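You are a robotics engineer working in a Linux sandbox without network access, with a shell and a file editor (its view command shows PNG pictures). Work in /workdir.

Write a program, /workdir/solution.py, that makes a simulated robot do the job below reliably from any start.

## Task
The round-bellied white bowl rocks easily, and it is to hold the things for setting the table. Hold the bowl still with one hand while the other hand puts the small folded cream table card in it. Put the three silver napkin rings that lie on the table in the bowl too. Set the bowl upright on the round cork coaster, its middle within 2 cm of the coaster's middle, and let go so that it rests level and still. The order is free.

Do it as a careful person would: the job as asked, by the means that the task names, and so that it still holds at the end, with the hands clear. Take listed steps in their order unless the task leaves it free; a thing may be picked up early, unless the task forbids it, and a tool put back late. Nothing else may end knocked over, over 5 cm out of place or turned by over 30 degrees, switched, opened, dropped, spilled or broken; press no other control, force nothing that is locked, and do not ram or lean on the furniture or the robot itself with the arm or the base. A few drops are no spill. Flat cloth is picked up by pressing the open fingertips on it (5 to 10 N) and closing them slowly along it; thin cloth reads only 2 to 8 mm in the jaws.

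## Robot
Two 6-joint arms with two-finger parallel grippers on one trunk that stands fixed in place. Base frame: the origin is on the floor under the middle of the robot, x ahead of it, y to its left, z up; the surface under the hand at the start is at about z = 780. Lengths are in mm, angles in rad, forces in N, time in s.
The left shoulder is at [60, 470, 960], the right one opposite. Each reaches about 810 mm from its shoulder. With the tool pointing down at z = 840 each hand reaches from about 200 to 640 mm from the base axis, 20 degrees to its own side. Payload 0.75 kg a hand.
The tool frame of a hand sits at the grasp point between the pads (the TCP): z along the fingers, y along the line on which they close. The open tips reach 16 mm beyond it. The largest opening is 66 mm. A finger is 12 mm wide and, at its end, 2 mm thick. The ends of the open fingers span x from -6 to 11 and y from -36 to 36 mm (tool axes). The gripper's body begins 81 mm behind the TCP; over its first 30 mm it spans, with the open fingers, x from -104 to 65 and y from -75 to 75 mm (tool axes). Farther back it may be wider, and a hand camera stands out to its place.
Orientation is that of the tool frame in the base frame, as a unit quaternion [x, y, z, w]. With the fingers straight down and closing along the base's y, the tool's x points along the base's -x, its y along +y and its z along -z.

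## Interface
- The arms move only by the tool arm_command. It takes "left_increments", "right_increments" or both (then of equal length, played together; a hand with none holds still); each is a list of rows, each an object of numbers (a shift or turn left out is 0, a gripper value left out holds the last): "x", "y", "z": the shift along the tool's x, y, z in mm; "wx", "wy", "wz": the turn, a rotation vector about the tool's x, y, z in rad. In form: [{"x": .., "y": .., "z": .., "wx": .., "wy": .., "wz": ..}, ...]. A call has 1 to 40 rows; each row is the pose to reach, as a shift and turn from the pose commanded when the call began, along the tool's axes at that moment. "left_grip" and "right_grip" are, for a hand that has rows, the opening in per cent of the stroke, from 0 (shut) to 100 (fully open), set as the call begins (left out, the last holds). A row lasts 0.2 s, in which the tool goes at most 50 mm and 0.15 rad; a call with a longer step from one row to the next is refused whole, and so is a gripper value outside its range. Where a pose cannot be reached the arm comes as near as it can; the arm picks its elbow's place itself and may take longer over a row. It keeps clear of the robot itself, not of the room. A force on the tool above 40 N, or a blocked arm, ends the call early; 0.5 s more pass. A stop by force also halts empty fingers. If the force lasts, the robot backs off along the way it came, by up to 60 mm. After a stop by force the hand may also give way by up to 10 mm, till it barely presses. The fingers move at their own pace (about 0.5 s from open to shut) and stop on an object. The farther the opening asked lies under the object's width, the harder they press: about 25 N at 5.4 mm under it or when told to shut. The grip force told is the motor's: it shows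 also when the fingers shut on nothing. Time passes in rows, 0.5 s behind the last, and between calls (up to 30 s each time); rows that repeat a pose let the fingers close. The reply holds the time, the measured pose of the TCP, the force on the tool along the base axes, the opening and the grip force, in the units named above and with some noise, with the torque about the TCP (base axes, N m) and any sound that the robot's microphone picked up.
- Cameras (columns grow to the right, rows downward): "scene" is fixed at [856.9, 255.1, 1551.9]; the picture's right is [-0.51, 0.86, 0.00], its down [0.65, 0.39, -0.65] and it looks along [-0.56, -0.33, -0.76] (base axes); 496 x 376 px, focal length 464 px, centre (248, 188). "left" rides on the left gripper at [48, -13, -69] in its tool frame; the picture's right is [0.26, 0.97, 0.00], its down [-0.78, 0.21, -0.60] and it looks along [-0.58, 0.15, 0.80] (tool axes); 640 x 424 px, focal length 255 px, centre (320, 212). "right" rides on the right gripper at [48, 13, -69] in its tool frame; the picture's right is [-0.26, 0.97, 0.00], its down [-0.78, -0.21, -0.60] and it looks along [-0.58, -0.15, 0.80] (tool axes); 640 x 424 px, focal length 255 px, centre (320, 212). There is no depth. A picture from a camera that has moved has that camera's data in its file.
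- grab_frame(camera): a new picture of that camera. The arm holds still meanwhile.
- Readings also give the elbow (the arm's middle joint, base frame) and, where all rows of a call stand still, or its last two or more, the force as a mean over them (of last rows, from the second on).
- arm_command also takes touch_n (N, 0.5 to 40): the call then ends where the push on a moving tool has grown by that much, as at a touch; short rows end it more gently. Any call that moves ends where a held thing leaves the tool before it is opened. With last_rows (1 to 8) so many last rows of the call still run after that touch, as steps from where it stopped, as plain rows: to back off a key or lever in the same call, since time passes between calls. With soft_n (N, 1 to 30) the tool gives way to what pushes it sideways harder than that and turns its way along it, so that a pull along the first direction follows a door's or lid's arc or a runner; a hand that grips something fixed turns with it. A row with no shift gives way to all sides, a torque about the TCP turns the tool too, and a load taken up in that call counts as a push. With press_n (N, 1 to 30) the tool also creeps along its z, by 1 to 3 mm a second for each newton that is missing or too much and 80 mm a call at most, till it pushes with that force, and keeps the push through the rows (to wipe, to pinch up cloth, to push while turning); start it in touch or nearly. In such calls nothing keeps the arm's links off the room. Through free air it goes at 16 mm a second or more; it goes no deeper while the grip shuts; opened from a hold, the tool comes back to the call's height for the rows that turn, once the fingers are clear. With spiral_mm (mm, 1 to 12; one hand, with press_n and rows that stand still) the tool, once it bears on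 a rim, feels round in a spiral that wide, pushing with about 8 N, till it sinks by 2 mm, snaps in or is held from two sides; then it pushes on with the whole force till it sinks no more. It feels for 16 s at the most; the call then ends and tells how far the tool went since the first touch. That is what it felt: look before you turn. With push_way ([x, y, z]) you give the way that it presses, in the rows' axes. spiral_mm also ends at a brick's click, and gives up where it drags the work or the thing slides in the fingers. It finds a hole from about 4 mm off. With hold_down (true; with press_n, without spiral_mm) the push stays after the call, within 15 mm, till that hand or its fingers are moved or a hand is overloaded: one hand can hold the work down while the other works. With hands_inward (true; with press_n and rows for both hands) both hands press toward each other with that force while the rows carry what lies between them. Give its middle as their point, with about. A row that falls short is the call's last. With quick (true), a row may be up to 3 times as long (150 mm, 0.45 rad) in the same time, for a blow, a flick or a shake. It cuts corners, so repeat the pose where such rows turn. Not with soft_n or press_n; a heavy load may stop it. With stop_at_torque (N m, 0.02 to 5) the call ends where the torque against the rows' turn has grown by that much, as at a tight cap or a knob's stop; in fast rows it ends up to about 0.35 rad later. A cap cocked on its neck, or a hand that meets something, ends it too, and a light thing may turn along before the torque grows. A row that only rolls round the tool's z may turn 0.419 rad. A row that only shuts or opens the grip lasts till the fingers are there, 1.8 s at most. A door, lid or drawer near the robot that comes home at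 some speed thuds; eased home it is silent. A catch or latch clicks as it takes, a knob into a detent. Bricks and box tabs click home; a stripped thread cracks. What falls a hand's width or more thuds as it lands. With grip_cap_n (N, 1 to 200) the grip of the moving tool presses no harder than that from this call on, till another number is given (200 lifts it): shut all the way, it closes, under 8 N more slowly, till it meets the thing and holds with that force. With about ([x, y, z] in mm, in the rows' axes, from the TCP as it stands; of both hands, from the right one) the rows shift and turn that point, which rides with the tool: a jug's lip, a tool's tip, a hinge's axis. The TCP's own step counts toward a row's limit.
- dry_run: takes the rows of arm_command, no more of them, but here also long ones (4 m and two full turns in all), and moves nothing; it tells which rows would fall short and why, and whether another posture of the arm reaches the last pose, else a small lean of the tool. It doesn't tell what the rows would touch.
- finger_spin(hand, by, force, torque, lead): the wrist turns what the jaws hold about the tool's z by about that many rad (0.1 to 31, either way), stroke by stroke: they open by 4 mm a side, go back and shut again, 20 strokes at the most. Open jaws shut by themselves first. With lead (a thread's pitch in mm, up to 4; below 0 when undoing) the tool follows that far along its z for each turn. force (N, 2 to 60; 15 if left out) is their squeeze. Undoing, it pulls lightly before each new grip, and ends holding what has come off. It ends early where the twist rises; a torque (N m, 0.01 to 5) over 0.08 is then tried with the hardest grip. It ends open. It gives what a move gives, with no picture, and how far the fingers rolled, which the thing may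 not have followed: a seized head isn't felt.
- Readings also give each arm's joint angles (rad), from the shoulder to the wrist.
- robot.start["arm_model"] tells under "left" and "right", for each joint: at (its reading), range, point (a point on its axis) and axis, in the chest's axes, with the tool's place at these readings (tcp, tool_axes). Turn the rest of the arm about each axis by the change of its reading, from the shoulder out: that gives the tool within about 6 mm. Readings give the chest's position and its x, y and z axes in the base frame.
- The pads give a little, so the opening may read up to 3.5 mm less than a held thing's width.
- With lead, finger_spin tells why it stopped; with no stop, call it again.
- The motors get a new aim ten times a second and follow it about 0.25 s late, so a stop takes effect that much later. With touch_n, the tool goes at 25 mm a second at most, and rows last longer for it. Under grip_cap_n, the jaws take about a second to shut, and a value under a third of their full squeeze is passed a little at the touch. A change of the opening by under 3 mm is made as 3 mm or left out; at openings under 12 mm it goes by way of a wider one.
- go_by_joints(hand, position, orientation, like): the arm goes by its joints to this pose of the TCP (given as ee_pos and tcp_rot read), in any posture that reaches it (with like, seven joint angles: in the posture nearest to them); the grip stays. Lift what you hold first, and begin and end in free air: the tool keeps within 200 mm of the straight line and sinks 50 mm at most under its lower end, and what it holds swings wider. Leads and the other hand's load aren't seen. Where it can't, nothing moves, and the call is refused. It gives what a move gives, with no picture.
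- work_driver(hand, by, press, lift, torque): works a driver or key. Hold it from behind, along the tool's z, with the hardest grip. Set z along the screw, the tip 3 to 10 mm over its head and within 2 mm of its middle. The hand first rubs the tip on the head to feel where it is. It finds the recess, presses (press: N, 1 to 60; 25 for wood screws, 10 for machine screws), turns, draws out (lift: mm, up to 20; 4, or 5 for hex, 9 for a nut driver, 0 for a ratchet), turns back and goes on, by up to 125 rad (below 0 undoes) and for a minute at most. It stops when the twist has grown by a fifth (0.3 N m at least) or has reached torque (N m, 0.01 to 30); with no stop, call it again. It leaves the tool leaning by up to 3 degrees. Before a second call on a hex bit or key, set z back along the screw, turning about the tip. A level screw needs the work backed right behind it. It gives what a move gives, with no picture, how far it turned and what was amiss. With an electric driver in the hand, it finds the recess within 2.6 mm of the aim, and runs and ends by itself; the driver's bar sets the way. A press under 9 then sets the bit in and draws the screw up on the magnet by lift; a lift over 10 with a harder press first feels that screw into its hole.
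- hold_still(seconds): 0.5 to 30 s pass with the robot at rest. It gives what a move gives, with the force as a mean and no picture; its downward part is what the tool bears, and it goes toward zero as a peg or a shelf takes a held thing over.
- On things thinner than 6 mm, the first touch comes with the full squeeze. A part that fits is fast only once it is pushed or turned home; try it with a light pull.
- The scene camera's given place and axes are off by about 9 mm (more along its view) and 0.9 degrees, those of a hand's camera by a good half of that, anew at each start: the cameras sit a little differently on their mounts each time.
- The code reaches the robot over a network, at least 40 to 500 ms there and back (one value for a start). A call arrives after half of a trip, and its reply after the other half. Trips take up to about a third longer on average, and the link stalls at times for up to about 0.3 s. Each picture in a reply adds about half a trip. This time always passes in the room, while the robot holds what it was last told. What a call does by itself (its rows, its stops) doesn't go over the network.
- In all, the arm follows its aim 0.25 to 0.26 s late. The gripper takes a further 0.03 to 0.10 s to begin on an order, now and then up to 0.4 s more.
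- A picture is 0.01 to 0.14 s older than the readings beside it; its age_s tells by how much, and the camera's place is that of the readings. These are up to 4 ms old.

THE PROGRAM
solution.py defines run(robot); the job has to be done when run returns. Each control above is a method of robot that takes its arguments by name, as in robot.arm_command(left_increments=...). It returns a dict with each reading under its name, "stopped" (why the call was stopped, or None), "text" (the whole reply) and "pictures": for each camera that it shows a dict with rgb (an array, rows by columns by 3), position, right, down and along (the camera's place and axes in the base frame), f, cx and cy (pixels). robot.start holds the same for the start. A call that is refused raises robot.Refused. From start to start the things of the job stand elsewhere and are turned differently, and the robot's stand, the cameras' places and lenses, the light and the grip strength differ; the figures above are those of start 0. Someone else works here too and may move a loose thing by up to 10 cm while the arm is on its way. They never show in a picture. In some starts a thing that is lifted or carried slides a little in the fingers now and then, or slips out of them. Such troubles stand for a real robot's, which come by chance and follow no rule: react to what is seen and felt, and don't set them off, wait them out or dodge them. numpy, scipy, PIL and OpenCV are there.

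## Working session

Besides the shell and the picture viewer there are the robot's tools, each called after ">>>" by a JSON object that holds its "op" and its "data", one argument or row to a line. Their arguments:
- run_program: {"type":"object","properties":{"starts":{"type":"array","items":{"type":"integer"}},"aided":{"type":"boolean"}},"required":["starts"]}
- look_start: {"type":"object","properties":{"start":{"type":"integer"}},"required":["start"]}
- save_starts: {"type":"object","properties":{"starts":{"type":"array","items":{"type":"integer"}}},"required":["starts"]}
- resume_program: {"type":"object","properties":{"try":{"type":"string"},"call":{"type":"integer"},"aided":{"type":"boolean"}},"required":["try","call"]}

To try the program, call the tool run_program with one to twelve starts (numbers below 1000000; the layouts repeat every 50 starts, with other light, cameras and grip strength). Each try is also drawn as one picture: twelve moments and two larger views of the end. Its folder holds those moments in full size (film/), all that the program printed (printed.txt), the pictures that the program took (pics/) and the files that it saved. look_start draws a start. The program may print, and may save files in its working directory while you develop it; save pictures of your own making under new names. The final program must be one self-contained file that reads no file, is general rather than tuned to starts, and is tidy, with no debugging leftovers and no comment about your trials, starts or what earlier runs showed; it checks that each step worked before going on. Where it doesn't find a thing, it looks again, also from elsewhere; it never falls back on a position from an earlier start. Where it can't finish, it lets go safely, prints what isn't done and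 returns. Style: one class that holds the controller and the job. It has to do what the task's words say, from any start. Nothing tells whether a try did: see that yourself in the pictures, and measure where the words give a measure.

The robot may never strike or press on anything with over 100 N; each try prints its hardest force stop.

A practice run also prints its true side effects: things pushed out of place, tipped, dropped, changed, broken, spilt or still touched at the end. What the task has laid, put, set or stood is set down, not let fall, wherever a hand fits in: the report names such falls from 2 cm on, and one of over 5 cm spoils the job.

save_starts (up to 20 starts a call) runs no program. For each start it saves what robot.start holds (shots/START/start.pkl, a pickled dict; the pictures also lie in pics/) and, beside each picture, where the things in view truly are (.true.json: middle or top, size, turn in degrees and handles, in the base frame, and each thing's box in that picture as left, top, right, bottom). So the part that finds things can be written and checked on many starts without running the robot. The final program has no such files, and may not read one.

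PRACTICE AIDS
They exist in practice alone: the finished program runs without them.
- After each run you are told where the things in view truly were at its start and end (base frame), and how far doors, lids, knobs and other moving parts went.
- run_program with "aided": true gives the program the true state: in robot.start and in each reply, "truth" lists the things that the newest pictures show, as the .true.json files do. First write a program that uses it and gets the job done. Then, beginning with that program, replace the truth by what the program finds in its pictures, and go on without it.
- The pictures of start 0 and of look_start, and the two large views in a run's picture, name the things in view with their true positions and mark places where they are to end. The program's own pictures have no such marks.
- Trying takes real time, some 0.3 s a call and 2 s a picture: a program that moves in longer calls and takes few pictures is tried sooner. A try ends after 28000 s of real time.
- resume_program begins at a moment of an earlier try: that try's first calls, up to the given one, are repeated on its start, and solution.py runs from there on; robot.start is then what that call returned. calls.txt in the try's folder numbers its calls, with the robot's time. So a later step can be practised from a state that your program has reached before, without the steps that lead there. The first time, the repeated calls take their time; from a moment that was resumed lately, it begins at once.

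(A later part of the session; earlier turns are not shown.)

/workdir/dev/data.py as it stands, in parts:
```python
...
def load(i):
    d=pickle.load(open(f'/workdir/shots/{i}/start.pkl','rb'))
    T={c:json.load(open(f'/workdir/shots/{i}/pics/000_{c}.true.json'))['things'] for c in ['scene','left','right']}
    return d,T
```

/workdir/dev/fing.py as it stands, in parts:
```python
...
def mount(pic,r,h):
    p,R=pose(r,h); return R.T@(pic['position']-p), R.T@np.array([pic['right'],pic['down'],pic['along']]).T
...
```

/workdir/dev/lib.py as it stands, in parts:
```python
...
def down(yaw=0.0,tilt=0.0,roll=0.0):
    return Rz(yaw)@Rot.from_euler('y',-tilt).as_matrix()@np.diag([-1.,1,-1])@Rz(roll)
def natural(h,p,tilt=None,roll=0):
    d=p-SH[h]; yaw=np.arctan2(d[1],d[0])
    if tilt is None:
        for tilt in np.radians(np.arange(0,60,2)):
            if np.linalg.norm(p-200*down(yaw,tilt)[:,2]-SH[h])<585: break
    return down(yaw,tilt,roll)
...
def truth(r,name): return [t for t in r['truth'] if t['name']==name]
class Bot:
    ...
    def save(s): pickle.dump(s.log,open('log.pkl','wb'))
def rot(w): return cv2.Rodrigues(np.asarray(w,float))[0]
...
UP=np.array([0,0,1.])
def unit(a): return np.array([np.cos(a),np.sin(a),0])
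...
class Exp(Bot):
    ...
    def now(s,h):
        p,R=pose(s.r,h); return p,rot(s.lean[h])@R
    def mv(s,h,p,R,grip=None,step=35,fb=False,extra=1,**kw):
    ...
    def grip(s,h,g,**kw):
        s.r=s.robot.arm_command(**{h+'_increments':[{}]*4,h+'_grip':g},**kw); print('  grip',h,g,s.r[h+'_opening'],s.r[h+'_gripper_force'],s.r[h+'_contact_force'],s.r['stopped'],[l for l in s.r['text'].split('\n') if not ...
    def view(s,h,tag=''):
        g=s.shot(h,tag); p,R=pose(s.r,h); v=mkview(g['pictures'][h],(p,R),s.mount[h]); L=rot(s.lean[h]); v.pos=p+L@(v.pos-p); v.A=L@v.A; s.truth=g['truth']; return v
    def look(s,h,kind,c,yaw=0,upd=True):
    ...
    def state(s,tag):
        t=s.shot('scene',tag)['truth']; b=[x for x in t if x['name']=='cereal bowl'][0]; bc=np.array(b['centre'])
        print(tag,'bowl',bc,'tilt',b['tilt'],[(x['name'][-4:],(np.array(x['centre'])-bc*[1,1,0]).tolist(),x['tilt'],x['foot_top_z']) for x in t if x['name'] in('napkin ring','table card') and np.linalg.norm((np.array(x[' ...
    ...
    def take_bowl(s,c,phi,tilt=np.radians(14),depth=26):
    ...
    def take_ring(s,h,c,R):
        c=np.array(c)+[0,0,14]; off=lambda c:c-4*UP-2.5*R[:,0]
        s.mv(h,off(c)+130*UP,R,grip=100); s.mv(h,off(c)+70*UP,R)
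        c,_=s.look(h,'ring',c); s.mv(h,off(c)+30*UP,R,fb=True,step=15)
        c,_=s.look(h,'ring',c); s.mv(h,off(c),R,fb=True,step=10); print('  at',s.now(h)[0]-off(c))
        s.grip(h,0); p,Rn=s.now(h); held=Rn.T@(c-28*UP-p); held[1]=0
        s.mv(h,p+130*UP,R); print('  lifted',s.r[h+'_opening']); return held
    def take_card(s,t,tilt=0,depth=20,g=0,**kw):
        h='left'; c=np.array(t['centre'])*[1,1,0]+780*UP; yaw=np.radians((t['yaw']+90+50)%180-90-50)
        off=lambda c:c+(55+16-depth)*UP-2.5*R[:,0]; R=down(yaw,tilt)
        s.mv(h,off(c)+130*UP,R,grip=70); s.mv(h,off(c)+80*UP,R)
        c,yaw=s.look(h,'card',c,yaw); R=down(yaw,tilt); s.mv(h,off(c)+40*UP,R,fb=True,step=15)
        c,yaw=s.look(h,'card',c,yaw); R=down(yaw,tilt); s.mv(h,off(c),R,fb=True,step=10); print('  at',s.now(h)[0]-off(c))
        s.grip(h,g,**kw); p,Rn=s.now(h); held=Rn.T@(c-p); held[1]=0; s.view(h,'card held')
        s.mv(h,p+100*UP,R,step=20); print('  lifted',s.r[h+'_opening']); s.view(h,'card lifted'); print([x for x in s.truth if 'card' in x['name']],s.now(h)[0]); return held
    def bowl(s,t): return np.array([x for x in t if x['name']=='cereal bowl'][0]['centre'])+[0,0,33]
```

```bash
cd /workdir; cat dev/lib.py
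```

```text
import numpy as np, pickle, time
from scipy.spatial.transform import Rotation as Rot
SH={'left':np.array([60,470,960.]),'right':np.array([60,-470,960.])}
def pose(r,h): return np.array(r[h+'_ee_pos'],float), Rot.from_quat(r[h+'_tcp_rot']).as_matrix()
def Rz(a): return Rot.from_euler('z',a).as_matrix()
def down(yaw=0.0,tilt=0.0,roll=0.0):
    return Rz(yaw)@Rot.from_euler('y',-tilt).as_matrix()@np.diag([-1.,1,-1])@Rz(roll)
def natural(h,p,tilt=None,roll=0):
    d=p-SH[h]; yaw=np.arctan2(d[1],d[0])
    if tilt is None:
        for tilt in np.radians(np.arange(0,60,2)):
            if np.linalg.norm(p-200*down(yaw,tilt)[:,2]-SH[h])<585: break
    return down(yaw,tilt,roll)
def rows_to(p,R,p1,R1,step=35,astep=0.12,extra=0):
    d=R.T@(p1-p); w=Rot.from_matrix(R.T@R1).as_rotvec()
    n=int(max(1,np.ceil(np.linalg.norm(d)/step),np.ceil(np.linalg.norm(w)/astep)))
    rows=[dict(zip(['x','y','z','wx','wy','wz'],map(float,np.r_[d,w]*min(1,(i+1)/n)))) for i in range(n+extra)]
    return rows
def truth(r,name): return [t for t in r['truth'] if t['name']==name]
class Bot:
    def __init__(s,robot):
        s.robot=robot; s.r=robot.start if 'left_ee_pos' in robot.start else robot.hold_still(seconds=.5); s.log=[]
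        s.cmd={h:pose(s.r,h) for h in SH}
    def go(s,h,p=None,R=None,grip=None,step=35,extra=1,**kw):
        p0,R0=s.cmd[h]
        p=p0 if p is None else np.array(p,float); R=R0 if R is None else R
        a={h+'_increments':rows_to(p0,R0,p,R,step=step,extra=extra)}
        if grip is not None: a[h+'_grip']=grip
        s.r=s.robot.arm_command(**a,**kw); s.cmd[h]=(p,R)
        if s.r['stopped']: print('STOP',s.r['stopped']); s.cmd[h]=pose(s.r,h)
        return s.r
    def shot(s,c,tag=''):
        g=s.robot.grab_frame(camera=c)
        s.log.append(dict(tag=tag,cam=c,pic=g['pictures'][c],truth=g.get('truth'),r={k:v for k,v in s.r.items() if k not in('pictures','truth')},cmd=dict(s.cmd)))
        return g
    def save(s): pickle.dump(s.log,open('log.pkl','wb'))
def rot(w): return cv2.Rodrigues(np.asarray(w,float))[0]
def mkview(pic,tool=None,mount=np.zeros(6)):
    v=NS(f=pic['f'],c=np.array([pic['cx'],pic['cy']]),pos=np.array(pic['position'],float),A=np.array([pic['right'],pic['down'],pic['along']]).T)
    if tool is not None:
        p,R=tool; v.pos=v.pos+R@mount[:3]; v.A=R@rot(mount[3:])@R.T@v.A
    v.rgb=pic['rgb']; L=np.log(cv2.GaussianBlur(pic['rgb'].astype(np.float32),(0,0),0.7)+10)
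    v.lum=L.mean(2); v.warm=L[...,0]-L[...,2]; v.green=L[...,1]-.6*L[...,0]-.4*L[...,2]
    return v
def proj(v,X):
    d=(X-v.pos)@v.A; return d[...,:2]/np.maximum(d[...,2:],1)*v.f+v.c
def samp(im,uv): return map_coordinates(im,[uv[...,1],uv[...,0]],order=1,mode='constant',cval=np.nan)
def circle(r,n=72):
    a=np.arange(n)*2*np.pi/n; return np.c_[r*np.cos(a),r*np.sin(a),0*a],np.c_[-np.sin(a),np.cos(a),0*a]
def fit(v,P,T,c,R,resp,sig,ranges,off=0,thr=0):
    c0,R0=c.copy(),R.copy(); x=np.zeros(6)
    f=lambda x,P: proj(v,P@(rot(x[3:])@R0).T+c0+x[:3])
    for rng in ranges:
        uv=f(x,P); t=f(x,P+.5*T)-uv; t/=np.linalg.norm(t,axis=1)[:,None]+1e-9; n=np.c_[-t[:,1],t[:,0]]
        s=np.arange(-rng,rng+.01,.5); sc=v.f/((P@R0.T+c0-v.pos)@v.A[:,2])
        r=np.nan_to_num(resp(v,uv[:,None]+s[:,None]*n[:,None],n[:,None],sc[:,None]),nan=-1)
        j=r.argmax(1); ok=(r.max(1)>thr)&(j>0)&(j<len(s)-1); tgt=uv+(s[j]-off*sc)[:,None]*n
        for k in range(3):
            u=f(x,P); e=((tgt-u)*n).sum(1)
            J=np.stack([((f(x+d,P)-u)*n).sum(1)/d.sum() for d in np.diag([.1]*3+[.001]*3)],1)
            w=ok/(1+(e/max(.8,rng/4))**2)**2
            x=x+np.linalg.solve(J.T@(J*w[:,None])+np.diag(1/sig**2),J.T@(w*e)-x/sig**2)
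    return c0+x[:3],rot(x[3:])@R0,np.mean(ok&(abs(e)<1.2)),f(x,P)
def ring_resp(v,uv,n,sc):
    d=np.maximum(2.,1.7*sc)[...,None]*n
    return np.minimum(samp(v.warm,uv+d),samp(v.warm,uv-d))-(2*samp(v.warm,uv)+samp(v.warm,uv+d*.3)+samp(v.warm,uv-d*.3))/4
def bowl_resp(v,uv,n,sc):
    o=samp(v.warm,uv+1.5*n)-samp(v.warm,uv-1.5*n)
    return o*(samp(v.lum,uv-2*n)>4.3)*(samp(v.lum,uv+3*n)>3.9)
def search(v,P,T,c,resp,rad,step,dzs=(-12,-6,0,6,12)):
    best=[]
    g=np.arange(-rad,rad+.1,step); G=np.stack(np.meshgrid(g,g,dzs),-1).reshape(-1,3)
    X=c+G[:,None]+P; uv=proj(v,X); t=proj(v,X+.5*T)-uv; t/=np.linalg.norm(t,axis=2)[...,None]; n=np.stack([-t[...,1],t[...,0]],-1)
    sc=v.f/((X-v.pos)@v.A[:,2])
    r=np.clip(np.nan_to_num(resp(v,uv,n,sc)),0,.1).mean(1)
    return c+G[r.argmax()]
import cv2
from types import SimpleNamespace as NS
from scipy.ndimage import map_coordinates
np.set_printoptions(precision=1,suppress=True,linewidth=200)
UP=np.array([0,0,1.])
def unit(a): return np.array([np.cos(a),np.sin(a),0])
def finger_model(o):
    P=[];T=[]
    for s in(-1,1):
        y=o/2+.1
        for p0,d,ts,sg in [((8.34,s*(y+2.2),15.84),(.208,s*.419,-1),np.linspace(3,30,10),s),((8.34,s*y,15.84),(-1,0,0),[3,5,7],-s),((-1.41,s*y,15.84),(-.349,s*.094,-1),np.linspace(3,30,10),-s)]:
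            for t in ts: P.append(np.array(p0)+t*np.array(d)); T.append(sg*np.array(d))
    return np.array(P),np.array(T)
def finger_resp(v,uv,n,sc): return samp(v.lum,uv-1.2*n)-samp(v.lum,uv+1.2*n)
def card_model(v,c,R):
    V=np.array([[-45,0,55],[45,0,55],[45,23,0],[-45,23,0],[45,-23,0],[-45,-23,0.]])
    q=proj(v,V@R.T+c).astype(np.float32); P=[];T=[]
    ins=lambda u:any(cv2.pointPolygonTest(q[list(k)],(float(u[0]),float(u[1])),False)>0 for k in[(0,1,2,3),(0,1,4,5)])
    for a,b in[(0,1),(1,2),(2,3),(3,0),(1,4),(4,5),(5,0)]:
        t=V[b]-V[a]; t/=np.linalg.norm(t); d=q[b]-q[a]; n=np.array([-d[1],d[0]])/(np.linalg.norm(d)+1e-6)
        for s in np.linspace(.08,.92,10):
            X=V[a]+s*(V[b]-V[a]); u=proj(v,X@R.T+c); k=int(ins(u+2*n))-int(ins(u-2*n))
            if k: P.append(X);T.append(k*t)
    return np.array(P),np.array(T)
def card_resp(v,uv,n,sc): return 2*(samp(v.green,uv+1.5*n)-samp(v.green,uv-1.5*n))
class Exp(Bot):
    verbose=False
    def __init__(s,robot):
        super().__init__(robot); s.mount={}
        if 'left_ee_pos' not in s.r: s.r=robot.hold_still(seconds=.5)
        s.mount={}; s.lean={h:np.zeros(3) for h in SH}
        for h in SH:
            p,R=pose(s.r,h); v=mkview((s.r if h in s.r['pictures'] else robot.grab_frame(camera=h))['pictures'][h],(p,R)); P,T=finger_model(s.r[h+'_opening'])
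            c=search(v,P@R.T,T@R.T,p,lambda *a:finger_resp(*a)*.2,12,1.,np.arange(-12,13,2))
            c,R2,q,_=fit(v,P,T,c,R,finger_resp,np.array([6,6,6,.008,.008,.008]),[8,5,3,2],thr=.1)
            D=R.T@R@R2.T@R; s.mount[h]=np.r_[R2.T@(v.pos-c)-R.T@(v.pos-p),Rot.from_matrix(R2.T@R).as_rotvec()]; pass
    def now(s,h):
        p,R=pose(s.r,h); return p,rot(s.lean[h])@R
    def mv(s,h,p,R,grip=None,step=35,fb=False,extra=1,**kw):
        p0,R0=s.cmd[h]; R=rot(-s.lean[h])@R; p=np.array(p,float)
        if fb: pm,Rm=pose(s.r,h); p=p+p0-pm; R=R0@Rm.T@R
        w=Rot.from_matrix(R0.T@R).as_rotvec(); n=int(max(1,np.ceil(np.linalg.norm(p-p0)/step),np.ceil(np.linalg.norm(w)/.1)))
        rows=[]
        for i in range(n+extra):
            t=min(1,(i+1)/n); Rt=R0@rot(w*t); pt=(1-t)*(p0-200*R0[:,2])+t*(p-200*R[:,2])+200*Rt[:,2]
            rows.append(dict(zip(['x','y','z','wx','wy','wz'],map(float,np.r_[R0.T@(pt-p0),w*t]))))
        a={h+'_increments':rows}
        if grip is not None: a[h+'_grip']=grip
        s.r=s.robot.arm_command(**a,**kw); s.cmd[h]=(p,R)
        bad=[l for l in s.r['text'].split('\n') if not l.startswith(('left_','right_','clock','chest')) and 'allow' not in l and 'so far' not in l]
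        if bad or s.r['stopped']: print('NOTE',s.r['stopped'],bad)
        if s.r['stopped'] or 'out of reach' in s.r['text']: s.cmd[h]=pose(s.r,h)
    def grip(s,h,g,**kw):
        s.r=s.robot.arm_command(**{h+'_increments':[{}]*4,h+'_grip':g},**kw); print('  grip',h,g,s.r[h+'_opening'],s.r[h+'_gripper_force'],s.r[h+'_contact_force'],s.r['stopped'],[l for l in s.r['text'].split('\n') if not l.startswith(('left_','right_','clock','chest')) and 'allow' not in l and 'so far' not in l])
    def view(s,h,tag=''):
        g=s.shot(h,tag); p,R=pose(s.r,h); v=mkview(g['pictures'][h],(p,R),s.mount[h]); L=rot(s.lean[h]); v.pos=p+L@(v.pos-p); v.A=L@v.A; s.truth=g['truth']; return v
    def look(s,h,kind,c,yaw=0,upd=True):
        v=s.view(h,kind); p,_=pose(s.r,h); R0=Rz(yaw)
        if kind=='card': P,T=card_model(v,c,R0); resp=card_resp
        else: P,T=circle(21 if kind=='ring' else 74.5); resp=ring_resp if kind=='ring' else bowl_resp
        c1=search(v,P[::2]@R0.T,T[::2]@R0.T,c,resp,24,1.5)
        if kind=='card': P,T=card_model(v,c1,R0)
        k=.02 if kind=='ring' else .05
        c2,R2,q,uv=fit(v,P,T,c1,R0,resp,np.array([20,20,20,k,k,.1 if kind=='card' else .001]),[8,6,4,3,2],thr=.02)
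        w=np.cross(R2[:,2],UP)
        if upd: s.lean[h]=s.lean[h]+w; c2=p+rot(w)@(c2-p)
        if s.verbose or q<.4: print('  look',h,kind,f'q{q:.2f}','c',c2,'d',c2-c,'w',np.degrees(w),'lean',np.degrees(s.lean[h]))
        return c2,np.arctan2(R2[1,0],R2[0,0])
    def state(s,tag):
        t=s.shot('scene',tag)['truth']; b=[x for x in t if x['name']=='cereal bowl'][0]; bc=np.array(b['centre'])
        print(tag,'bowl',bc,'tilt',b['tilt'],[(x['name'][-4:],(np.array(x['centre'])-bc*[1,1,0]).tolist(),x['tilt'],x['foot_top_z']) for x in t if x['name'] in('napkin ring','table card') and np.linalg.norm((np.array(x['centre'])-bc)[:2])<90]); return t
    def rimpose(s,c,phi,tilt,depth):
        u=unit(phi); R=Rz(phi+np.pi/2)@Rot.from_euler('x',tilt).as_matrix()@down()
        return c+73*u+R[:,2]*(depth-16)-2.5*R[:,0],R
    def take_bowl(s,c,phi,tilt=np.radians(14),depth=26):
        h='right'; g,R=s.rimpose(c,phi,tilt,depth)
        s.mv(h,g-130*R[:,2],R,grip=70); s.mv(h,g-80*R[:,2],R)
        c,_=s.look(h,'bowl',c); g,R=s.rimpose(c,phi,tilt,depth)
        s.mv(h,g-40*R[:,2],R,fb=True,step=15)
        c,_=s.look(h,'bowl',c); g,R=s.rimpose(c,phi,tilt,depth)
        s.mv(h,g,R,fb=True,step=12); print('  at',s.now(h)[0]-g)
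        s.grip(h,0); s.state('gripped'); c2,_=s.look(h,'bowl',c,upd=False)
        return c,g,R
    def take_ring(s,h,c,R):
        c=np.array(c)+[0,0,14]; off=lambda c:c-4*UP-2.5*R[:,0]
        s.mv(h,off(c)+130*UP,R,grip=100); s.mv(h,off(c)+70*UP,R)
        c,_=s.look(h,'ring',c); s.mv(h,off(c)+30*UP,R,fb=True,step=15)
        c,_=s.look(h,'ring',c); s.mv(h,off(c),R,fb=True,step=10); print('  at',s.now(h)[0]-off(c))
        s.grip(h,0); p,Rn=s.now(h); held=Rn.T@(c-28*UP-p); held[1]=0
        s.mv(h,p+130*UP,R); print('  lifted',s.r[h+'_opening']); return held
    def take_card(s,t,tilt=0,depth=20,g=0,**kw):
        h='left'; c=np.array(t['centre'])*[1,1,0]+780*UP; yaw=np.radians((t['yaw']+90+50)%180-90-50)
        off=lambda c:c+(55+16-depth)*UP-2.5*R[:,0]; R=down(yaw,tilt)
        s.mv(h,off(c)+130*UP,R,grip=70); s.mv(h,off(c)+80*UP,R)
        c,yaw=s.look(h,'card',c,yaw); R=down(yaw,tilt); s.mv(h,off(c)+40*UP,R,fb=True,step=15)
        c,yaw=s.look(h,'card',c,yaw); R=down(yaw,tilt); s.mv(h,off(c),R,fb=True,step=10); print('  at',s.now(h)[0]-off(c))
        s.grip(h,g,**kw); p,Rn=s.now(h); held=Rn.T@(c-p); held[1]=0; s.view(h,'card held')
        s.mv(h,p+100*UP,R,step=20); print('  lifted',s.r[h+'_opening']); s.view(h,'card lifted'); print([x for x in s.truth if 'card' in x['name']],s.now(h)[0]); return held
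    def bowl(s,t): return np.array([x for x in t if x['name']=='cereal bowl'][0]['centre'])+[0,0,33]
```

View /workdir/start0/pics/000_scene.png

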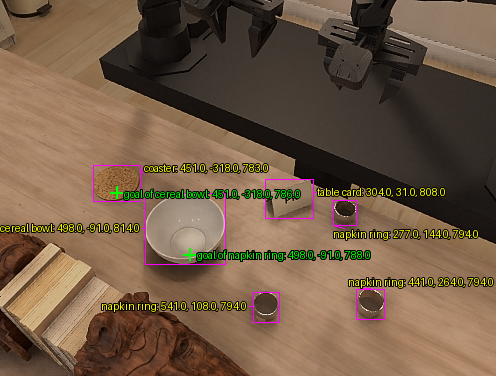

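```bash
cd /workdir; tail -18 solution.py; cat dev/mont.py dev/show.py dev/data.py; cat runs/006_start17/calls.txt | head -70; ls runs/006_start17; cat shots/0/pics/000_scene.true.json | head -c 2500
```

```text
    def bowl(s,t): return np.array([x for x in t if x['name']=='cereal bowl'][0]['centre'])+[0,0,33]
def run(robot):
    b=Exp(robot)
    try: job(b,dict(truth=b.state('start')))
    finally: b.save()
def job(s,r):
    h='left'; t=truth(r,'table card')[0]
    for depth,g,cap in [(23,0,1),(23,0,3),(23,0,6),(23,26,200),(32,0,2),(14,0,2)]:
        c=np.array(t['centre'])*[1,1,0]+780*UP; yaw=np.radians((t['yaw']+90+50)%180-90-50)
        off=lambda c:c+(55+16-depth)*UP-2.5*R[:,0]; R=down(yaw)
        s.mv(h,off(c)+100*UP,R,grip=70); s.mv(h,off(c)+50*UP,R)
        c,yaw=s.look(h,'card',c,yaw); R=down(yaw); s.mv(h,off(c),R,fb=True,step=10); print('TEST',depth,g,cap,'at',s.now(h)[0]-off(c))
        s.grip(h,g,grip_cap_n=cap); print(s.now(h)[0]-off(c))
        s.mv(h,off(c)+40*UP,R,step=8)
        for k in range(3):
            s.view(h,'card lifted'); t=[x for x in s.truth if 'card' in x['name']][0]
            print('  ',s.r['clock'],s.r[h+'_opening'],s.r[h+'_gripper_force'],s.r[h+'_contact_force'],t['centre'],t['tilt'],s.now(h)[0]); s.r=s.robot.hold_still(seconds=5)
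        s.mv(h,off(c)-4*UP,R,step=8); s.grip(h,70); s.view(h,'x'); t=[x for x in s.truth if 'card' in x['name']][0]
import sys, numpy as np, cv2
def mont(files,out,cols=4,scale=1.0,labels=None):
    ims=[cv2.imread(f) if isinstance(f,str) else f for f in files]
    ims=[cv2.resize(i,None,fx=scale,fy=scale,interpolation=cv2.INTER_AREA if scale<1 else cv2.INTER_CUBIC) for i in ims]
    h=max(i.shape[0] for i in ims); w=max(i.shape[1] for i in ims)
    rows=(len(ims)+cols-1)//cols
    M=np.zeros((rows*h,cols*w,3),np.uint8)
    for k,i in enumerate(ims):
        i=i.copy()
        if labels: cv2.putText(i,str(labels[k]),(4,16),0,0.55,(0,255,255),2)
        M[k//cols*h:k//cols*h+i.shape[0],k%cols*w:k%cols*w+i.shape[1]]=i
    cv2.imwrite(out,M)
import sys,pickle; sys.path.insert(0,'/workdir/dev')
from mont import mont
L=pickle.load(open(sys.argv[1],'rb'))
idx=eval(sys.argv[2]) if len(sys.argv)>2 else range(len(L))
mont([L[i]['pic']['rgb'][:,:,::-1].copy() for i in idx],'/workdir/dev/m.png',int(sys.argv[3]) if len(sys.argv)>3 else 5,float(sys.argv[4]) if len(sys.argv)>4 else 0.55,[f"{i} {L[i]['tag']}" for i in idx])
import json,pickle,numpy as np
def load(i):
    d=pickle.load(open(f'/workdir/shots/{i}/start.pkl','rb'))
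    T={c:json.load(open(f'/workdir/shots/{i}/pics/000_{c}.true.json'))['things'] for c in ['scene','left','right']}
    return d,T
1 2.4 s arm_command
2 4.5 s arm_command
3 6.1 s arm_command
4 6.5 s grab_frame
5 8.6 s arm_command
6 9.1 s grab_frame
7 11.3 s arm_command
8 13.2 s arm_command
9 13.7 s grab_frame
10 14.4 s grab_frame
11 16.7 s arm_command
12 17.2 s grab_frame
13 17.8 s grab_frame
14 20.4 s arm_command
15 20.8 s grab_frame
16 23.4 s arm_command
17 23.8 s grab_frame
18 26.8 s arm_command
19 27.3 s grab_frame
20 29.2 s arm_command
21 31.8 s arm_command
22 34.8 s arm_command
23 36.4 s arm_command
24 36.9 s grab_frame
25 39.1 s arm_command
26 39.6 s grab_frame
27 41.9 s arm_command
28 43.8 s arm_command
29 45.7 s arm_command
30 46.3 s grab_frame
31 49.0 s arm_command
32 50.4 s arm_command
33 50.8 s grab_frame
34 53.6 s arm_command
35 54.2 s grab_frame
36 56.3 s arm_command
37 56.7 s grab_frame
38 59.2 s arm_command
39 59.6 s grab_frame
40 60.2 s grab_frame
41 63.3 s arm_command
42 64.8 s arm_command
43 65.3 s grab_frame
44 67.6 s arm_command
45 68.0 s grab_frame
46 70.2 s arm_command
47 72.2 s arm_command
48 74.2 s arm_command
49 74.7 s grab_frame
50 78.0 s arm_command
51 79.3 s arm_command
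52 79.9 s grab_frame
53 82.9 s arm_command
54 83.3 s grab_frame
55 85.3 s arm_command
56 85.7 s grab_frame
57 88.2 s arm_command
58 88.7 s grab_frame
59 89.3 s grab_frame
60 92.8 s arm_command
61 94.3 s arm_command
62 94.9 s grab_frame
63 97.0 s arm_command
64 97.5 s grab_frame
65 99.5 s arm_command
66 101.6 s arm_command
67 103.6 s arm_command
68 104.0 s grab_frame
69 107.5 s arm_command
70 108.8 s arm_command
calls.txt
film
film.png
log.pkl
pics
printed.txt
solution.py
{"time_s": 0.0, "things": [{"name": "cereal bowl", "centre": [498.0, -91.0, 814.0], "size": [150.0, 148.0, 68.0], "yaw": 91.0, "tilt": 0, "foot_top_z": [780.0, 848.0], "box": [145, 193, 225, 264]}, {"name": "table card", "centre": [304.0, 31.0, 808.0], "size": [90.0, 46.0, 55.0], "yaw": 145.0, "tilt": 0, "foot_top_z": [780.0, 835.0], "handles": [[304.0, 31.0, 828.0]], "box": [265, 179, 313, 218]}, {"name": "bowl", "top": [498.0, -91.0, 788.0], "size": [54.0, 54.0], "yaw": 91.0}, {"name": "napkin ring", "centre": [541.0, 108.0, 794.0], "size": [46.0, 46.0, 28.0], "yaw": -109.0, "tilt": 0, "foot_top_z": [780.0, 808.0], "box": [253, 292, 279, 322]}, {"name": "napkin ring", "centre": [277.0, 144.0, 794.0], "size": [46.0, 46.0, 28.0], "yaw": 110.0, "tilt": 0, "foot_top_z": [780.0, 808.0], "box": [333, 200, 356, 225]}, {"name": "napkin ring", "centre": [441.0, 264.0, 794.0], "size": [46.0, 46.0, 28.0], "yaw": -17.0, "tilt": 0, "foot_top_z": [780.0, 808.0], "box": [356, 289, 384, 319]}, {"name": "coaster", "top": [451.0, -318.0, 786.0], "size": [80.0, 80.0], "yaw": -117.0}, {"name": "coaster", "centre": [451.0, -318.0, 783.0], "size": [100.0, 100.0, 6.0], "yaw": -117.0, "tilt": 0, "foot_top_z": [780.0, 786.0], "box": [93, 165, 140, 201]}]}
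```

```bash
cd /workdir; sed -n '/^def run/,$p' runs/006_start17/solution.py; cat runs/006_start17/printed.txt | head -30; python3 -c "
import sys; sys.path.insert(0,'dev')
from data import load
d,T=load(17)
for t in T['scene']: print(t['name'],t.get('centre',t.get('top')),t['yaw'])
print(d['text'][:3000])
print(d.keys())
"
```

```text
def run(robot):
    b=Exp(robot); r=robot.start
    try: job(b,r)
    finally: b.save()
def job(b,r):
    rings=[np.array(t['centre']) for t in truth(r,'napkin ring')]
    card=truth(r,'table card')[0]; bowl=np.array(truth(r,'cereal bowl')[0]['centre'])+[0,0,33]
    b.mv('left',[300,300,1000],down(0))
    phi=np.radians(-110)
    c,g,R=b.take_bowl(bowl,phi)
    b.mv('right',g+30*UP,R,step=10); b.state('lifted'); b.look('right','bowl',c+b.now('right')[0]-g,upd=False); print(b.now('right')[0]-g,b.r['right_contact_force'],b.r['right_opening'])
    spot=np.array([350,-90,847.]); d=spot-c; d[2]=0
    b.mv('right',g+d+30*UP,R,step=15); b.state('carried'); print(b.now('right')[0]-g-d)
    b.mv('right',g+d-5*UP,R,step=6); b.state('down'); print(b.now('right')[0]-g-d,b.r['right_contact_force'])
    b.grip('right',50); b.state('released')
    b.mv('right',g+d-90*R[:,2],R); b.mv('right',[300,-400,1000],down(0))
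    for k,c in enumerate(rings):
        R=natural('left',c+[0,0,20],None); R2=natural('left',spot,np.radians(15)); 
        tilt=max(np.arccos(-R[2,2]),np.radians(15)); R=natural('left',c,tilt)
        held=b.take_ring('left',c,R)
        t=b.state('pre'); bc=np.array([x for x in t if x['name']=='cereal bowl'][0]['centre'])+[0,0,33]
        b.mv('left',bc+100*UP,R2); b.mv('left',bc+65*UP,R2)
        bc,_=b.look('left','bowl',bc)
        a=np.arctan2(-R2[1,0],-R2[0,0])+[2.09,-2.09,0][k]
        tgt=bc+28*unit(a)+(-59+14)*UP
        b.mv('left',tgt-R2@held,R2,fb=True,step=10); print('  at',b.now('left')[0]-tgt+R2@held,b.r['left_contact_force']); b.state('ring low')
        b.grip('left',82); b.state('ring released')
        b.mv('left',tgt-R2@held+130*UP,R2,step=20); b.state('ring done'); b.view('left','after')
mount left [ 3.   3.3 -4.3  0.  -0.  -0. ] 1.0
mount right [-2.  -3.  -1.9 -0.   0.   0. ] 0.9565217391304348
  look right bowl q0.51 c [429.8 -95.7 849.7] d [-1.2 -2.7  2.7] w [-0.2 -1.1  0. ] lean [-0.2 -1.1  0. ]
  look right bowl q0.43 c [429.9 -95.9 850.1] d [ 0.1 -0.2  0.3] w [ 0.1  0.3 -0. ] lean [-0.  -0.7  0. ]
  at [0.5 0.1 0. ]
  grip right 0 9.9 32.1 [-6.8, -6.3, 3.7] None []
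gripped bowl [427. -90. 814.] tilt 1 []
  look right bowl q0.18 c [427.1 -93.8 847. ] d [-2.8  2.1 -3. ] w [ 0.3  0.8 -0. ] lean [-0.  -0.7  0. ]
lifted bowl [419. -96. 818.] tilt 6 []
  look right bowl q0.15 c [421.2 -95.8 848.7] d [ -3.4   4.5 -11.1] w [ 2.5 -0.   0. ] lean [-0.  -0.7  0. ]
[-5.3 -4.4  9.7] [-1.1, -1.2, -13.7] 9.9
carried bowl [344. -88. 826.] tilt 5 []
[-0.3 -3.  17.4]
down bowl [348. -81. 815.] tilt 2 []
[3.3 2.2 1.9] [1.8, 0.8, 7.9]
  grip right 50 32.6 0.0 [-0.1, -2.4, -0.7] None []
released bowl [348. -82. 814.] tilt 0 []
  look left ring q0.96 c [492.7 102.6 806.4] d [ 1.7  2.6 -1.6] w [-0.7 -0.2  0. ] lean [-0.7 -0.2  0. ]
  look left ring q0.88 c [491.  100.3 805.7] d [-1.7 -2.3 -0.7] w [-1.   0.9  0. ] lean [-1.7  0.7  0. ]
  at [ 1.9  1.4 -0.1]
  grip left 0 44.9 31.9 [-4.6, 5.8, 2.9] None []
  lifted 44.9
pre bowl [348. -82. 814.] tilt 0 []
  look left bowl q0.25 c [347.1 -83.  858.9] d [-0.9 -1.  11.9] w [ 0.6 -3.4  0. ] lean [-1.1 -2.7  0. ]
  at [-3.5  0.2  0.4] [14.1, -26.1, -2.6]
ring low bowl [348. -82. 814.] tilt 0 [('ring', [10.0, 22.0, 832.0], 4, [816.0, 848.0])]
  grip left 82 54.7 0.1 [15.0, -26.1, -3.5] None []
ring released bowl [348. -82. 814.] tilt 0 [('ring', [3.0, 6.0, 802.0], 0, [788.0, 816.0])]
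ring done bowl [348. -82. 814.] tilt 0 [('ring', [3.0, 6.0, 802.0], 0, [788.0, 816.0])]
  look left ring q0.94 c [304.9 206.9 808.2] d [4.9 1.9 0.2] w [-0.3  0.7  0. ] lean [-1.4 -2.   0. ]
cereal bowl [431.0, -93.0, 814.0] -146.0
table card [324.0, 93.0, 808.0] 155.0
bowl [431.0, -93.0, 788.0] -146.0
napkin ring [491.0, 100.0, 794.0] 55.0
napkin ring [300.0, 205.0, 794.0] 5.0
napkin ring [483.0, 207.0, 794.0] 69.0
coaster [405.0, -415.0, 786.0] -105.0
coaster [405.0, -415.0, 783.0] -105.0
clock: 0.0
left_ee_pos: [333.4, 121.1, 1032.8]
left_tcp_rot: [0.001, 1.0, 0.005, -0.003]
left_contact_force: [-0.4, 0.5, 0.3]
left_wrist_torque: [0.02, 0.02, 0.01]
left_opening: 66.0
left_gripper_force: 0.1
left_joint angles: [0.906, 0.3, 0.0, 1.257, 0.0, 1.597, 0.904]
left_elbow: [150.0, 355.1, 1229.1]
right_ee_pos: [311.2, -169.6, 1112.4]
right_tcp_rot: [0.0, 1.0, -0.004, -0.004]
right_contact_force: [-0.3, 0.1, -0.5]
right_wrist_torque: [0.06, -0.01, -0.03]
right_opening: 66.0
right_gripper_force: 0.0
right_joint angles: [0.874, 0.14, 0.0, 1.218, 0.0, 1.794, 0.873]
right_elbow: [125.0, -393.0, 1249.1]
chest position: [0.0, 0.1, 960.0]
chest axes: [[1.0, 0.0, 0.0], [0.0, 1.0, 0.0], [0.0, 0.0, 1.0]]
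dict_keys(['stopped', 'text', 'clock', 'left_ee_pos', 'left_tcp_rot', 'left_contact_force', 'left_wrist_torque', 'left_opening', 'left_gripper_force', 'left_joint angles', 'left_elbow', 'right_ee_pos', 'right_tcp_rot', 'right_contact_force', 'right_wrist_torque', 'right_opening', 'right_gripper_force', 'right_joint angles', 'right_elbow', 'chest position', 'chest axes', 'pictures', 'arm_model'])
```

```bash
cd /workdir; cat dev/lib.py > solution.py; cat >> solution.py <<'EOF'
def run(robot):
    b=Exp(robot); b.mount['right']=np.array([-2,-3,-1.9,0,0,0]); b.mount['left']=np.array([3,3.3,-4.3,0,0,0])
    try: job(b,dict(truth=b.state('start')))
    finally: b.save()
def job(s,r):
    h='left'; t=truth(r,'table card')[0]; rings=[np.array(t['centre']) for t in truth(r,'napkin ring')]
    held=s.take_card(t,tilt=np.radians(20),depth=28,g=0,grip_cap_n=3)
    bc=s.bowl(s.state('pre')); yaw=np.radians(-75); R=down(yaw,np.radians(20))
    s.mv(h,bc+[0,60,130],R,step=20); s.mv(h,bc+[0,0,60]-R@held,R,step=20)
    s.view(h,'over'); c=np.array([x for x in s.truth if 'card' in x['name']][0]['centre']); print('card over',c-bc)
    d=bc*[1,1,0]+[0,0,832]-c
    s.mv(h,s.now(h)[0]+d*[1,1,.6],R,fb=True,step=10); 
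    s.view(h,'over'); c=np.array([x for x in s.truth if 'card' in x['name']][0]['centre']); print('card over',c-bc)
    d=bc*[1,1,0]+[0,0,832]-c
    s.mv(h,s.now(h)[0]+d,R,fb=True,step=8); s.state('low'); s.view(h,'low'); s.view('right','low')
    s.grip(h,60,grip_cap_n=200); s.state('released')
    s.mv(h,s.now(h)[0]-110*R[:,2],R,step=15); s.view(h,'after'); s.state('after')
    s.grip('right',40); p,Rr=s.now('right'); s.mv('right',p-90*Rr[:,2],Rr,step=15); s.view('right','let go'); s.mv('right',[300,-400,1000],down(0)); s.state('clear')
    for k,c in enumerate(rings):
        a=yaw+np.radians([90+33,90-33,-90][k]); rr=[40,40,36][k]
        R=natural('left',c,np.radians(15))
        held=s.take_ring('left',c,R)
        bc=s.bowl(s.state('pre'))
        ty=(a+np.pi/2+1.08)%np.pi-np.pi/2-1.08
        R2=rot(np.radians(17)*np.cross(-UP,unit(-1.08)))@down(ty)
        tgt=bc*[1,1,0]+rr*unit(a)+[0,0,[843,845,838][k]]
        s.mv(h,bc+[0,30,130],R2); s.mv(h,tgt+50*UP-R2@(held+[0,0,-14]),R2)
        for f in (.5,1):
            s.view(h,'over'); p=s.now(h)[0]; c=min([np.array(x['centre']) for x in s.truth if 'ring' in x['name']],key=lambda c:np.linalg.norm(c-p))
            s.mv(h,p+(tgt-c)*[1,1,f],R2,fb=True,step=8)
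        s.state('ring low'); s.grip(h,80); s.state('ring released')
        s.mv(h,s.now(h)[0]-110*R2[:,2],R2,step=15); s.state('ring done'); s.view(h,'after')
EOF
```

```text
(no output)
```

>>> {"op": "resume_program", "data": {
  "try": "runs/006_start17",
  "call": 17,
  "aided": true
}}

```text
start 17: the program ran to its end; ended at 169 s after 96 calls; force stops 0; side effects: napkin ring was let fall 2 cm into its place; picture: runs/009_start17/film.png
truly, at the start (base frame, mm): cereal bowl middle [431.0, -93.0, 814.0], turned -146.0 degrees; table card middle [324.0, 93.0, 808.0], turned 155.0 degrees; bowl top [431.0, -93.0, 788.0], turned -146.0 degrees; napkin ring middle [491.0, 100.0, 794.0], turned 55.0 degrees; napkin ring middle [300.0, 205.0, 794.0], turned 5.0 degrees; napkin ring middle [483.0, 207.0, 794.0], turned 69.0 degrees; coaster top [405.0, -415.0, 786.0], turned -105.0 degrees; coaster middle [405.0, -415.0, 783.0], turned -105.0 degrees
truly, at the end (base frame, mm): cereal bowl middle [331.0, -85.0, 814.0], turned -172.0 degrees; table card middle [262.0, -15.0, 825.0], turned 130.0 degrees; bowl top [331.0, -85.0, 788.0], turned -172.0 degrees; napkin ring middle [336.0, -52.0, 813.0], turned -26.0 degrees; napkin ring middle [351.0, -81.0, 811.0], turned 24.0 degrees; napkin ring middle [304.0, -96.0, 813.0], turned 99.0 degrees; coaster top [405.0, -415.0, 786.0], turned -105.0 degrees; coaster middle [405.0, -415.0, 783.0], turned -105.0 degrees; tall coverless book middle [743.0, -78.0, 864.0], turned 0.0 degrees; glue-stained coverless book middle [741.0, -110.0, 860.0], turned 0.0 degrees; short pale coverless book middle [743.0, -49.0, 854.0], turned 0.0 degrees; short tan coverless book middle [742.0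, -16.0, 853.0], turned 0.0 degrees
824.0, 865.0])]
  grip left 80 52.4 0.1 [-3.9, 7.6, 2.6] None []
ring released bowl [348. -83. 814.] tilt 0 [('card', [-19.0, -9.0, 827.0], 97, [782.0, 872.0]), ('ring', [25.0, 5.0, 818.0], 46, [789.0, 847.0])]
ring done bowl [348. -83. 814.] tilt 0 [('card', [-19.0, -9.0, 827.0], 97, [782.0, 872.0]), ('ring', [25.0, 5.0, 818.0], 47, [789.0, 847.0])]
  at [ 1.1 -2.1 -1.1]
  grip left 0 43.9 31.8 [3.1, -4.0, 9.3] None []
  lifted 43.9
pre bowl [348. -83. 814.] tilt 0 [('card', [-19.0, -9.0, 827.0], 97, [782.0, 872.0]), ('ring', [25.0, 5.0, 818.0], 47, [789.0, 847.0])]
NOTE None ['left hand out of reach, approached as far as the arm can: row 3 (row 3: the arm is stretched; short by 29.0 mm and 0.0 rad)']
NOTE None ['left hand out of reach, approached as far as the arm can: row 4 (row 4: the arm is stretched; short by 8.0 mm and 0.017 rad)']
ring low bowl [348. -83. 814.] tilt 0 [('card', [-21.0, -10.0, 829.0], 93, [783.0, 874.0]), ('ring', [22.0, 13.0, 815.0], 25, [791.0, 839.0]), ('ring', [42.0, -13.0, 846.0], 13, [825.0, 866.0])]
  grip left 80 52.7 0.0 [3.1, -5.2, 2.7] None []
ring released bowl [348. -83. 814.] tilt 0 [('card', [-48.0, -8.0, 845.0], 99, [791.0, 898.0]), ('ring', [-5.0, 12.0, 804.0], 6, [787.0, 821.0]), ('ring', [15.0, -13.0, 813.0], 78, [782.0, 843.0])]
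ring done bowl [351. -84. 814.] tilt 0 [('card', [-48.0, -9.0, 844.0], 99, [791.0, 898.0]), ('ring', [-6.0, 12.0, 804.0], 6, [787.0, 821.0]), ('ring', [15.0, -11.0, 813.0], 78, [782.0, 843.0])]
  at [-2.7  1.1 -2.5]
  grip left 0 44.5 32.5 [-7.1, 5.2, 4.7] None []
  lifted 44.5
pre bowl [351. -84. 814.] tilt 0 [('card', [-48.0, -9.0, 844.0], 99, [791.0, 898.0]), ('ring', [-6.0, 12.0, 804.0], 6, [787.0, 821.0]), ('ring', [15.0, -11.0, 813.0], 78, [782.0, 843.0])]
ring low bowl [332. -78. 825.] tilt 24 [('card', [-61.0, 20.0, 839.0], 98, [789.0, 890.0]), ('ring', [-7.0, 27.0, 813.0], 18, [790.0, 835.0]), ('ring', [17.0, 8.0, 825.0], 66, [791.0, 859.0]), ('ring', [-18.0, -16.0, 837.0], 19, [814.0, 861.0])]
  grip left 80 52.4 0.0 [-6.5, 16.9, 1.4] None []
ring released bowl [331. -76. 824.] tilt 22 [('card', [-59.0, 29.0, 841.0], 97, [790.0, 892.0]), ('ring', [-5.0, 28.0, 813.0], 18, [791.0, 834.0]), ('ring', [17.0, 7.0, 824.0], 68, [791.0, 857.0]), ('ring', [-21.0, -19.0, 825.0], 22, [800.0, 850.0])]
ring done bowl [331. -85. 814.] tilt 0 [('ring', [5.0, 33.0, 813.0], 40, [783.0, 843.0]), ('ring', [20.0, 4.0, 811.0], 91, [781.0, 841.0]), ('ring', [-27.0, -11.0, 813.0], 26, [789.0, 836.0])]
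```

```bash
cd /workdir; head -22 runs/009_start17/printed.txt; python3 -c "
import pickle
L=pickle.load(open('runs/009_start17/log.pkl','rb'))
print([(i,l['tag'],l['cam']) for i,l in enumerate(L)])"; python3 dev/show.py runs/009_start17/log.pkl "[6,7,8,9,10,11,12,13,14]" 3 0.8
```

```text
start bowl [348. -82. 815.] tilt 2 []
  at [ 1.3 -0.2 -0.1]
  grip left 0 20.1 2.0 [1.1, -2.5, 4.2] None []
  lifted 20.4
[{'name': 'table card', 'centre': [323.0, 96.0, 900.0], 'size': [90.0, 46.0, 55.0], 'yaw': 154.0, 'tilt': 0, 'foot_top_z': [872.0, 928.0], 'handles': [[323.0, 96.0, 920.0]]}] [328.8  93.  914.6]
pre bowl [348. -82. 814.] tilt 0 []
NOTE stopped in row 5 (left hand): the held thing left the tool; the commanded pose is now the measured one ['stopped in row 5 (left hand): the held thing left the tool; the commanded pose is now the measured one']
card over [-12.  -1. -25.]
card over [-12.  -1. -25.]
NOTE None ['left hand out of reach, approached as far as the arm can: row 2 (row 2: the arm is stretched; short by 9.0 mm and 0.017 rad)']
low bowl [348. -83. 814.] tilt 0 [('card', [-12.0, 0.0, 822.0], 104, [775.0, 869.0])]
  grip left 60 40.1 0.0 [-7.3, 12.7, -3.2] None []
released bowl [348. -83. 814.] tilt 0 [('card', [-12.0, 0.0, 822.0], 104, [775.0, 869.0])]
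NOTE None ['left hand out of reach, approached as far as the arm can: row 5 (row 5: the arm is stretched; short by 14.0 mm and 0.0 rad)']
after bowl [348. -83. 814.] tilt 0 [('card', [-12.0, 0.0, 822.0], 104, [775.0, 869.0])]
  grip right 40 26.9 0.0 [-0.9, -2.3, -0.1] None []
clear bowl [348. -83. 814.] tilt 0 [('card', [-12.0, 0.0, 822.0], 104, [774.0, 869.0])]
  at [ 2.5 -0.8  1.3]
  grip left 0 44.5 31.9 [3.8, -2.6, 6.0] None []
  lifted 44.5
pre bowl [348. -83. 814.] tilt 0 [('card', [-12.0, 0.0, 822.0], 104, [774.0, 869.0])]
ring low bowl [348. -83. 814.] tilt 0 [('card', [-17.0, -2.0, 823.0], 104, [775.0, 872.0]), ('ring', [31.0, 29.0, 844.0], 16, [824.0, 865.0])]
[(0, 'start', 'scene'), (1, 'card', 'left'), (2, 'card', 'left'), (3, 'card held', 'left'), (4, 'card lifted', 'left'), (5, 'pre', 'scene'), (6, 'over', 'left'), (7, 'over', 'left'), (8, 'low', 'scene'), (9, 'low', 'left'), (10, 'low', 'right'), (11, 'released', 'scene'), (12, 'after', 'left'), (13, 'after', 'scene'), (14, 'let go', 'right'), (15, 'clear', 'scene'), (16, 'ring', 'left'), (17, 'ring', 'left'), (18, 'pre', 'scene'), (19, 'over', 'left'), (20, 'over', 'left'), (21, 'ring low', 'scene'), (22, 'ring released', 'scene'), (23, 'ring done', 'scene'), (24, 'after', 'left'), (25, 'ring', 'left'), (26, 'ring', 'left'), (27, 'pre', 'scene'), (28, 'over', 'left'), (29, 'over', 'left'), (30, 'ring low', 'scene'), (31, 'ring released', 'scene'), (32, 'ring done', 'scene'), (33, 'after', 'left'), (34, 'ring', 'left'), (35, 'ring', 'left'), (36, 'pre', 'scene'), (37, 'over', 'left'), (38, 'over', 'left'), (39, 'ring low', 'scene'), (40, 'ring released', 'scene'), (41, 'ring done', 'scene'), (42, 'after', 'left')]
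```

View /workdir/dev/m.png

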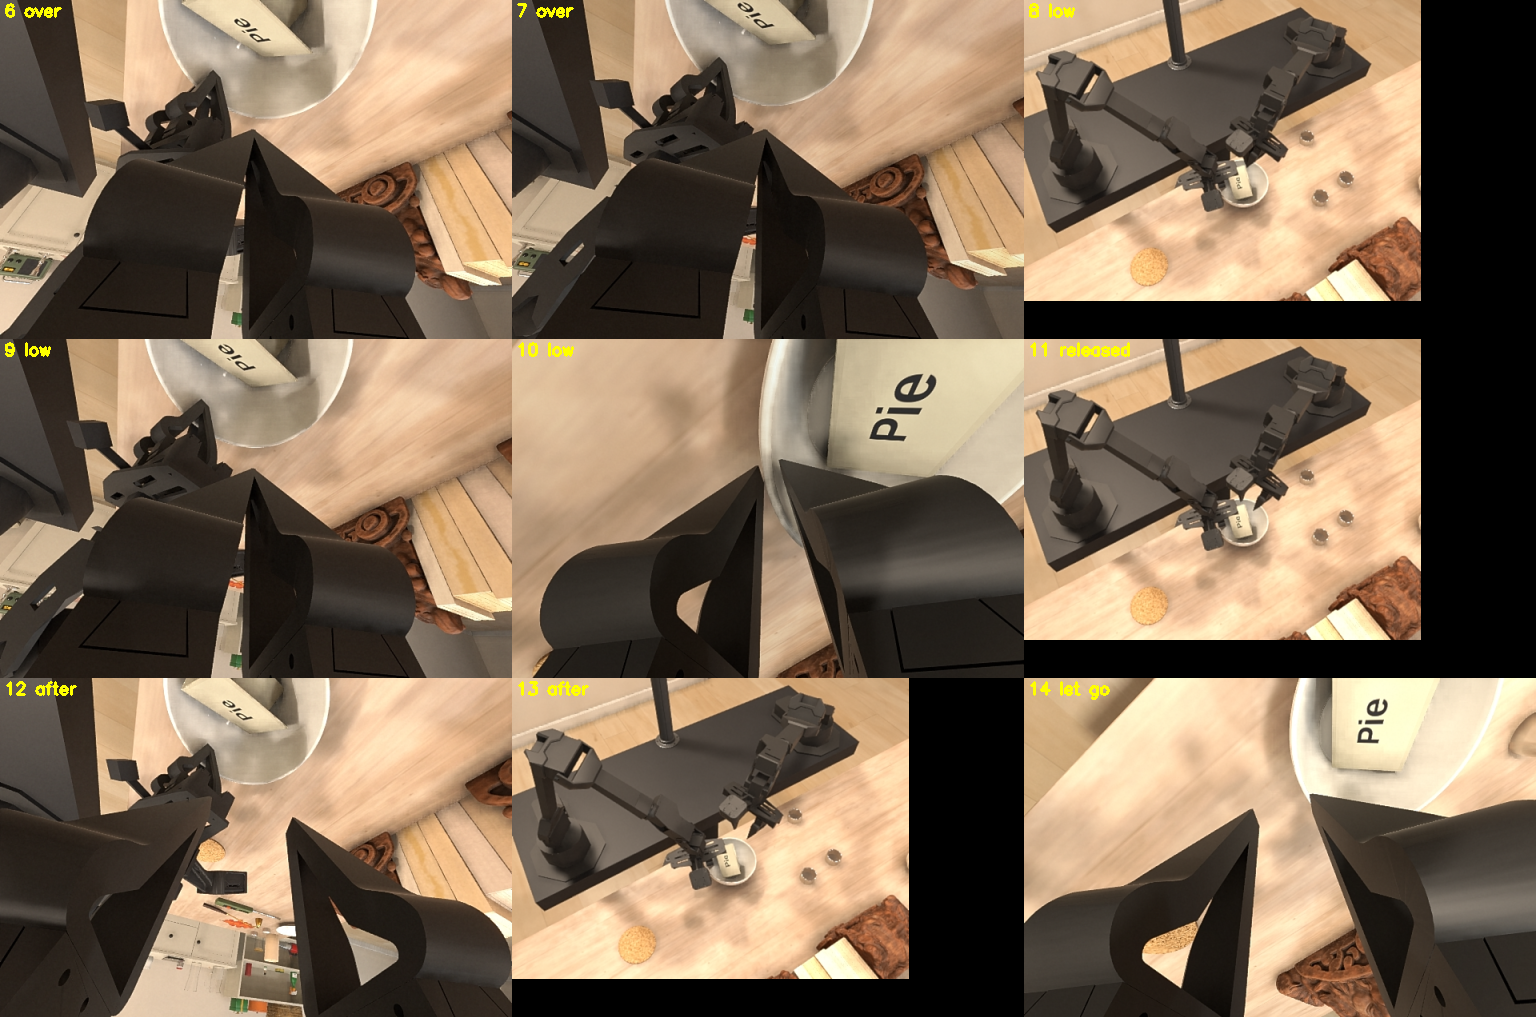

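```bash
cd /workdir
cat dev/lib.py > solution.py; cat >> solution.py <<'EOF'
def run(robot):
    b=Exp(robot)
    try: job(b,dict(truth=b.state('start')))
    finally: b.save()
def near(s,h,name):
    s.view(h,'over'); p=s.now(h)[0]
    return min([np.array(x['centre']) for x in s.truth if name in x['name']],key=lambda c:np.linalg.norm(c-p))
def job(s,r):
    t=truth(r,'table card')[0]; rings=[np.array(t['centre']) for t in truth(r,'napkin ring')]
    s.mv('left',[300,300,1000],down(0)); phi=np.radians(-65)
    c,g,R=s.take_bowl(s.bowl(r['truth']),phi)
    s.mv('right',g+30*UP,R,step=10); d=np.array([340,-35,847.])-c; d[2]=0
    s.mv('right',g+d+30*UP,R,step=15); s.mv('right',g+d-6*UP,R,step=6)
    h='left'
    c=np.array(t['centre'])*[1,1,0]+780*UP; yaw=np.radians((t['yaw']+140)%180-140); tilt=np.radians(20)
    off=lambda c:c+(55+16-28)*UP-20*unit(yaw); R=down(yaw,tilt)
    s.mv(h,off(c)+130*UP,R,grip=70); s.mv(h,off(c)+80*UP,R)
    c,yaw=s.look(h,'card',c,yaw); R=down(yaw,tilt); s.mv(h,off(c)+40*UP,R,fb=True,step=15)
    c,yaw=s.look(h,'card',c,yaw); R=down(yaw,tilt); s.mv(h,off(c),R,fb=True,step=10)
    s.grip(h,0,grip_cap_n=3); p,Rn=s.now(h); held=Rn.T@(c-p); held[1]=0
    s.mv(h,p+100*UP,R,step=20)
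    bc=s.bowl(s.state('pre')); yaw=phi; R=down(yaw,tilt)
    s.mv(h,bc-70*unit(phi)+25*UP-R@held,R,step=20)
    for z in (888,858,833):
        c=near(s,h,'card'); print('card',c-bc*[1,1,0])
        s.mv(h,s.now(h)[0]+bc*[1,1,0]+z*UP-c,R,fb=True,step=10)
    s.state('low'); s.view(h,'low'); s.view('right','low')
    s.grip(h,50,grip_cap_n=200); s.state('released')
    s.mv(h,s.now(h)[0]-110*R[:,2],R,step=15); s.view(h,'after'); s.state('after')
    s.grip('right',40); p,Rr=s.now('right'); s.mv('right',p-90*Rr[:,2],Rr,step=15); s.view('right','let go'); s.mv('right',[300,-400,1000],down(0)); s.state('clear')
    for k,c in enumerate(rings):
        a=yaw+np.radians([90,-90,90][k]); rr=[37,37,36][k]
        R=natural('left',c,np.radians(10))
        held=s.take_ring('left',c,R)
        bc=s.bowl(s.state('pre'))
        R2=rot(np.radians(10)*np.cross(-UP,unit(-1.08)))@down(yaw+np.pi/2)
        tgt=bc*[1,1,0]+rr*unit(a)+[0,0,[840,848,850][k]]
        s.mv(h,tgt+70*UP-R2@(held+[0,0,-14]),R2)
        for f in (.6,1):
            c=near(s,h,'ring'); s.mv(h,s.now(h)[0]+(tgt-c)*[1,1,f],R2,fb=True,step=8)
        s.state('ring low'); s.grip(h,80); s.state('ring released')
        s.mv(h,s.now(h)[0]-90*R2[:,2],R2,step=15); s.state('ring done'); s.view(h,'after')
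EOF
```

```text
(no output)
```

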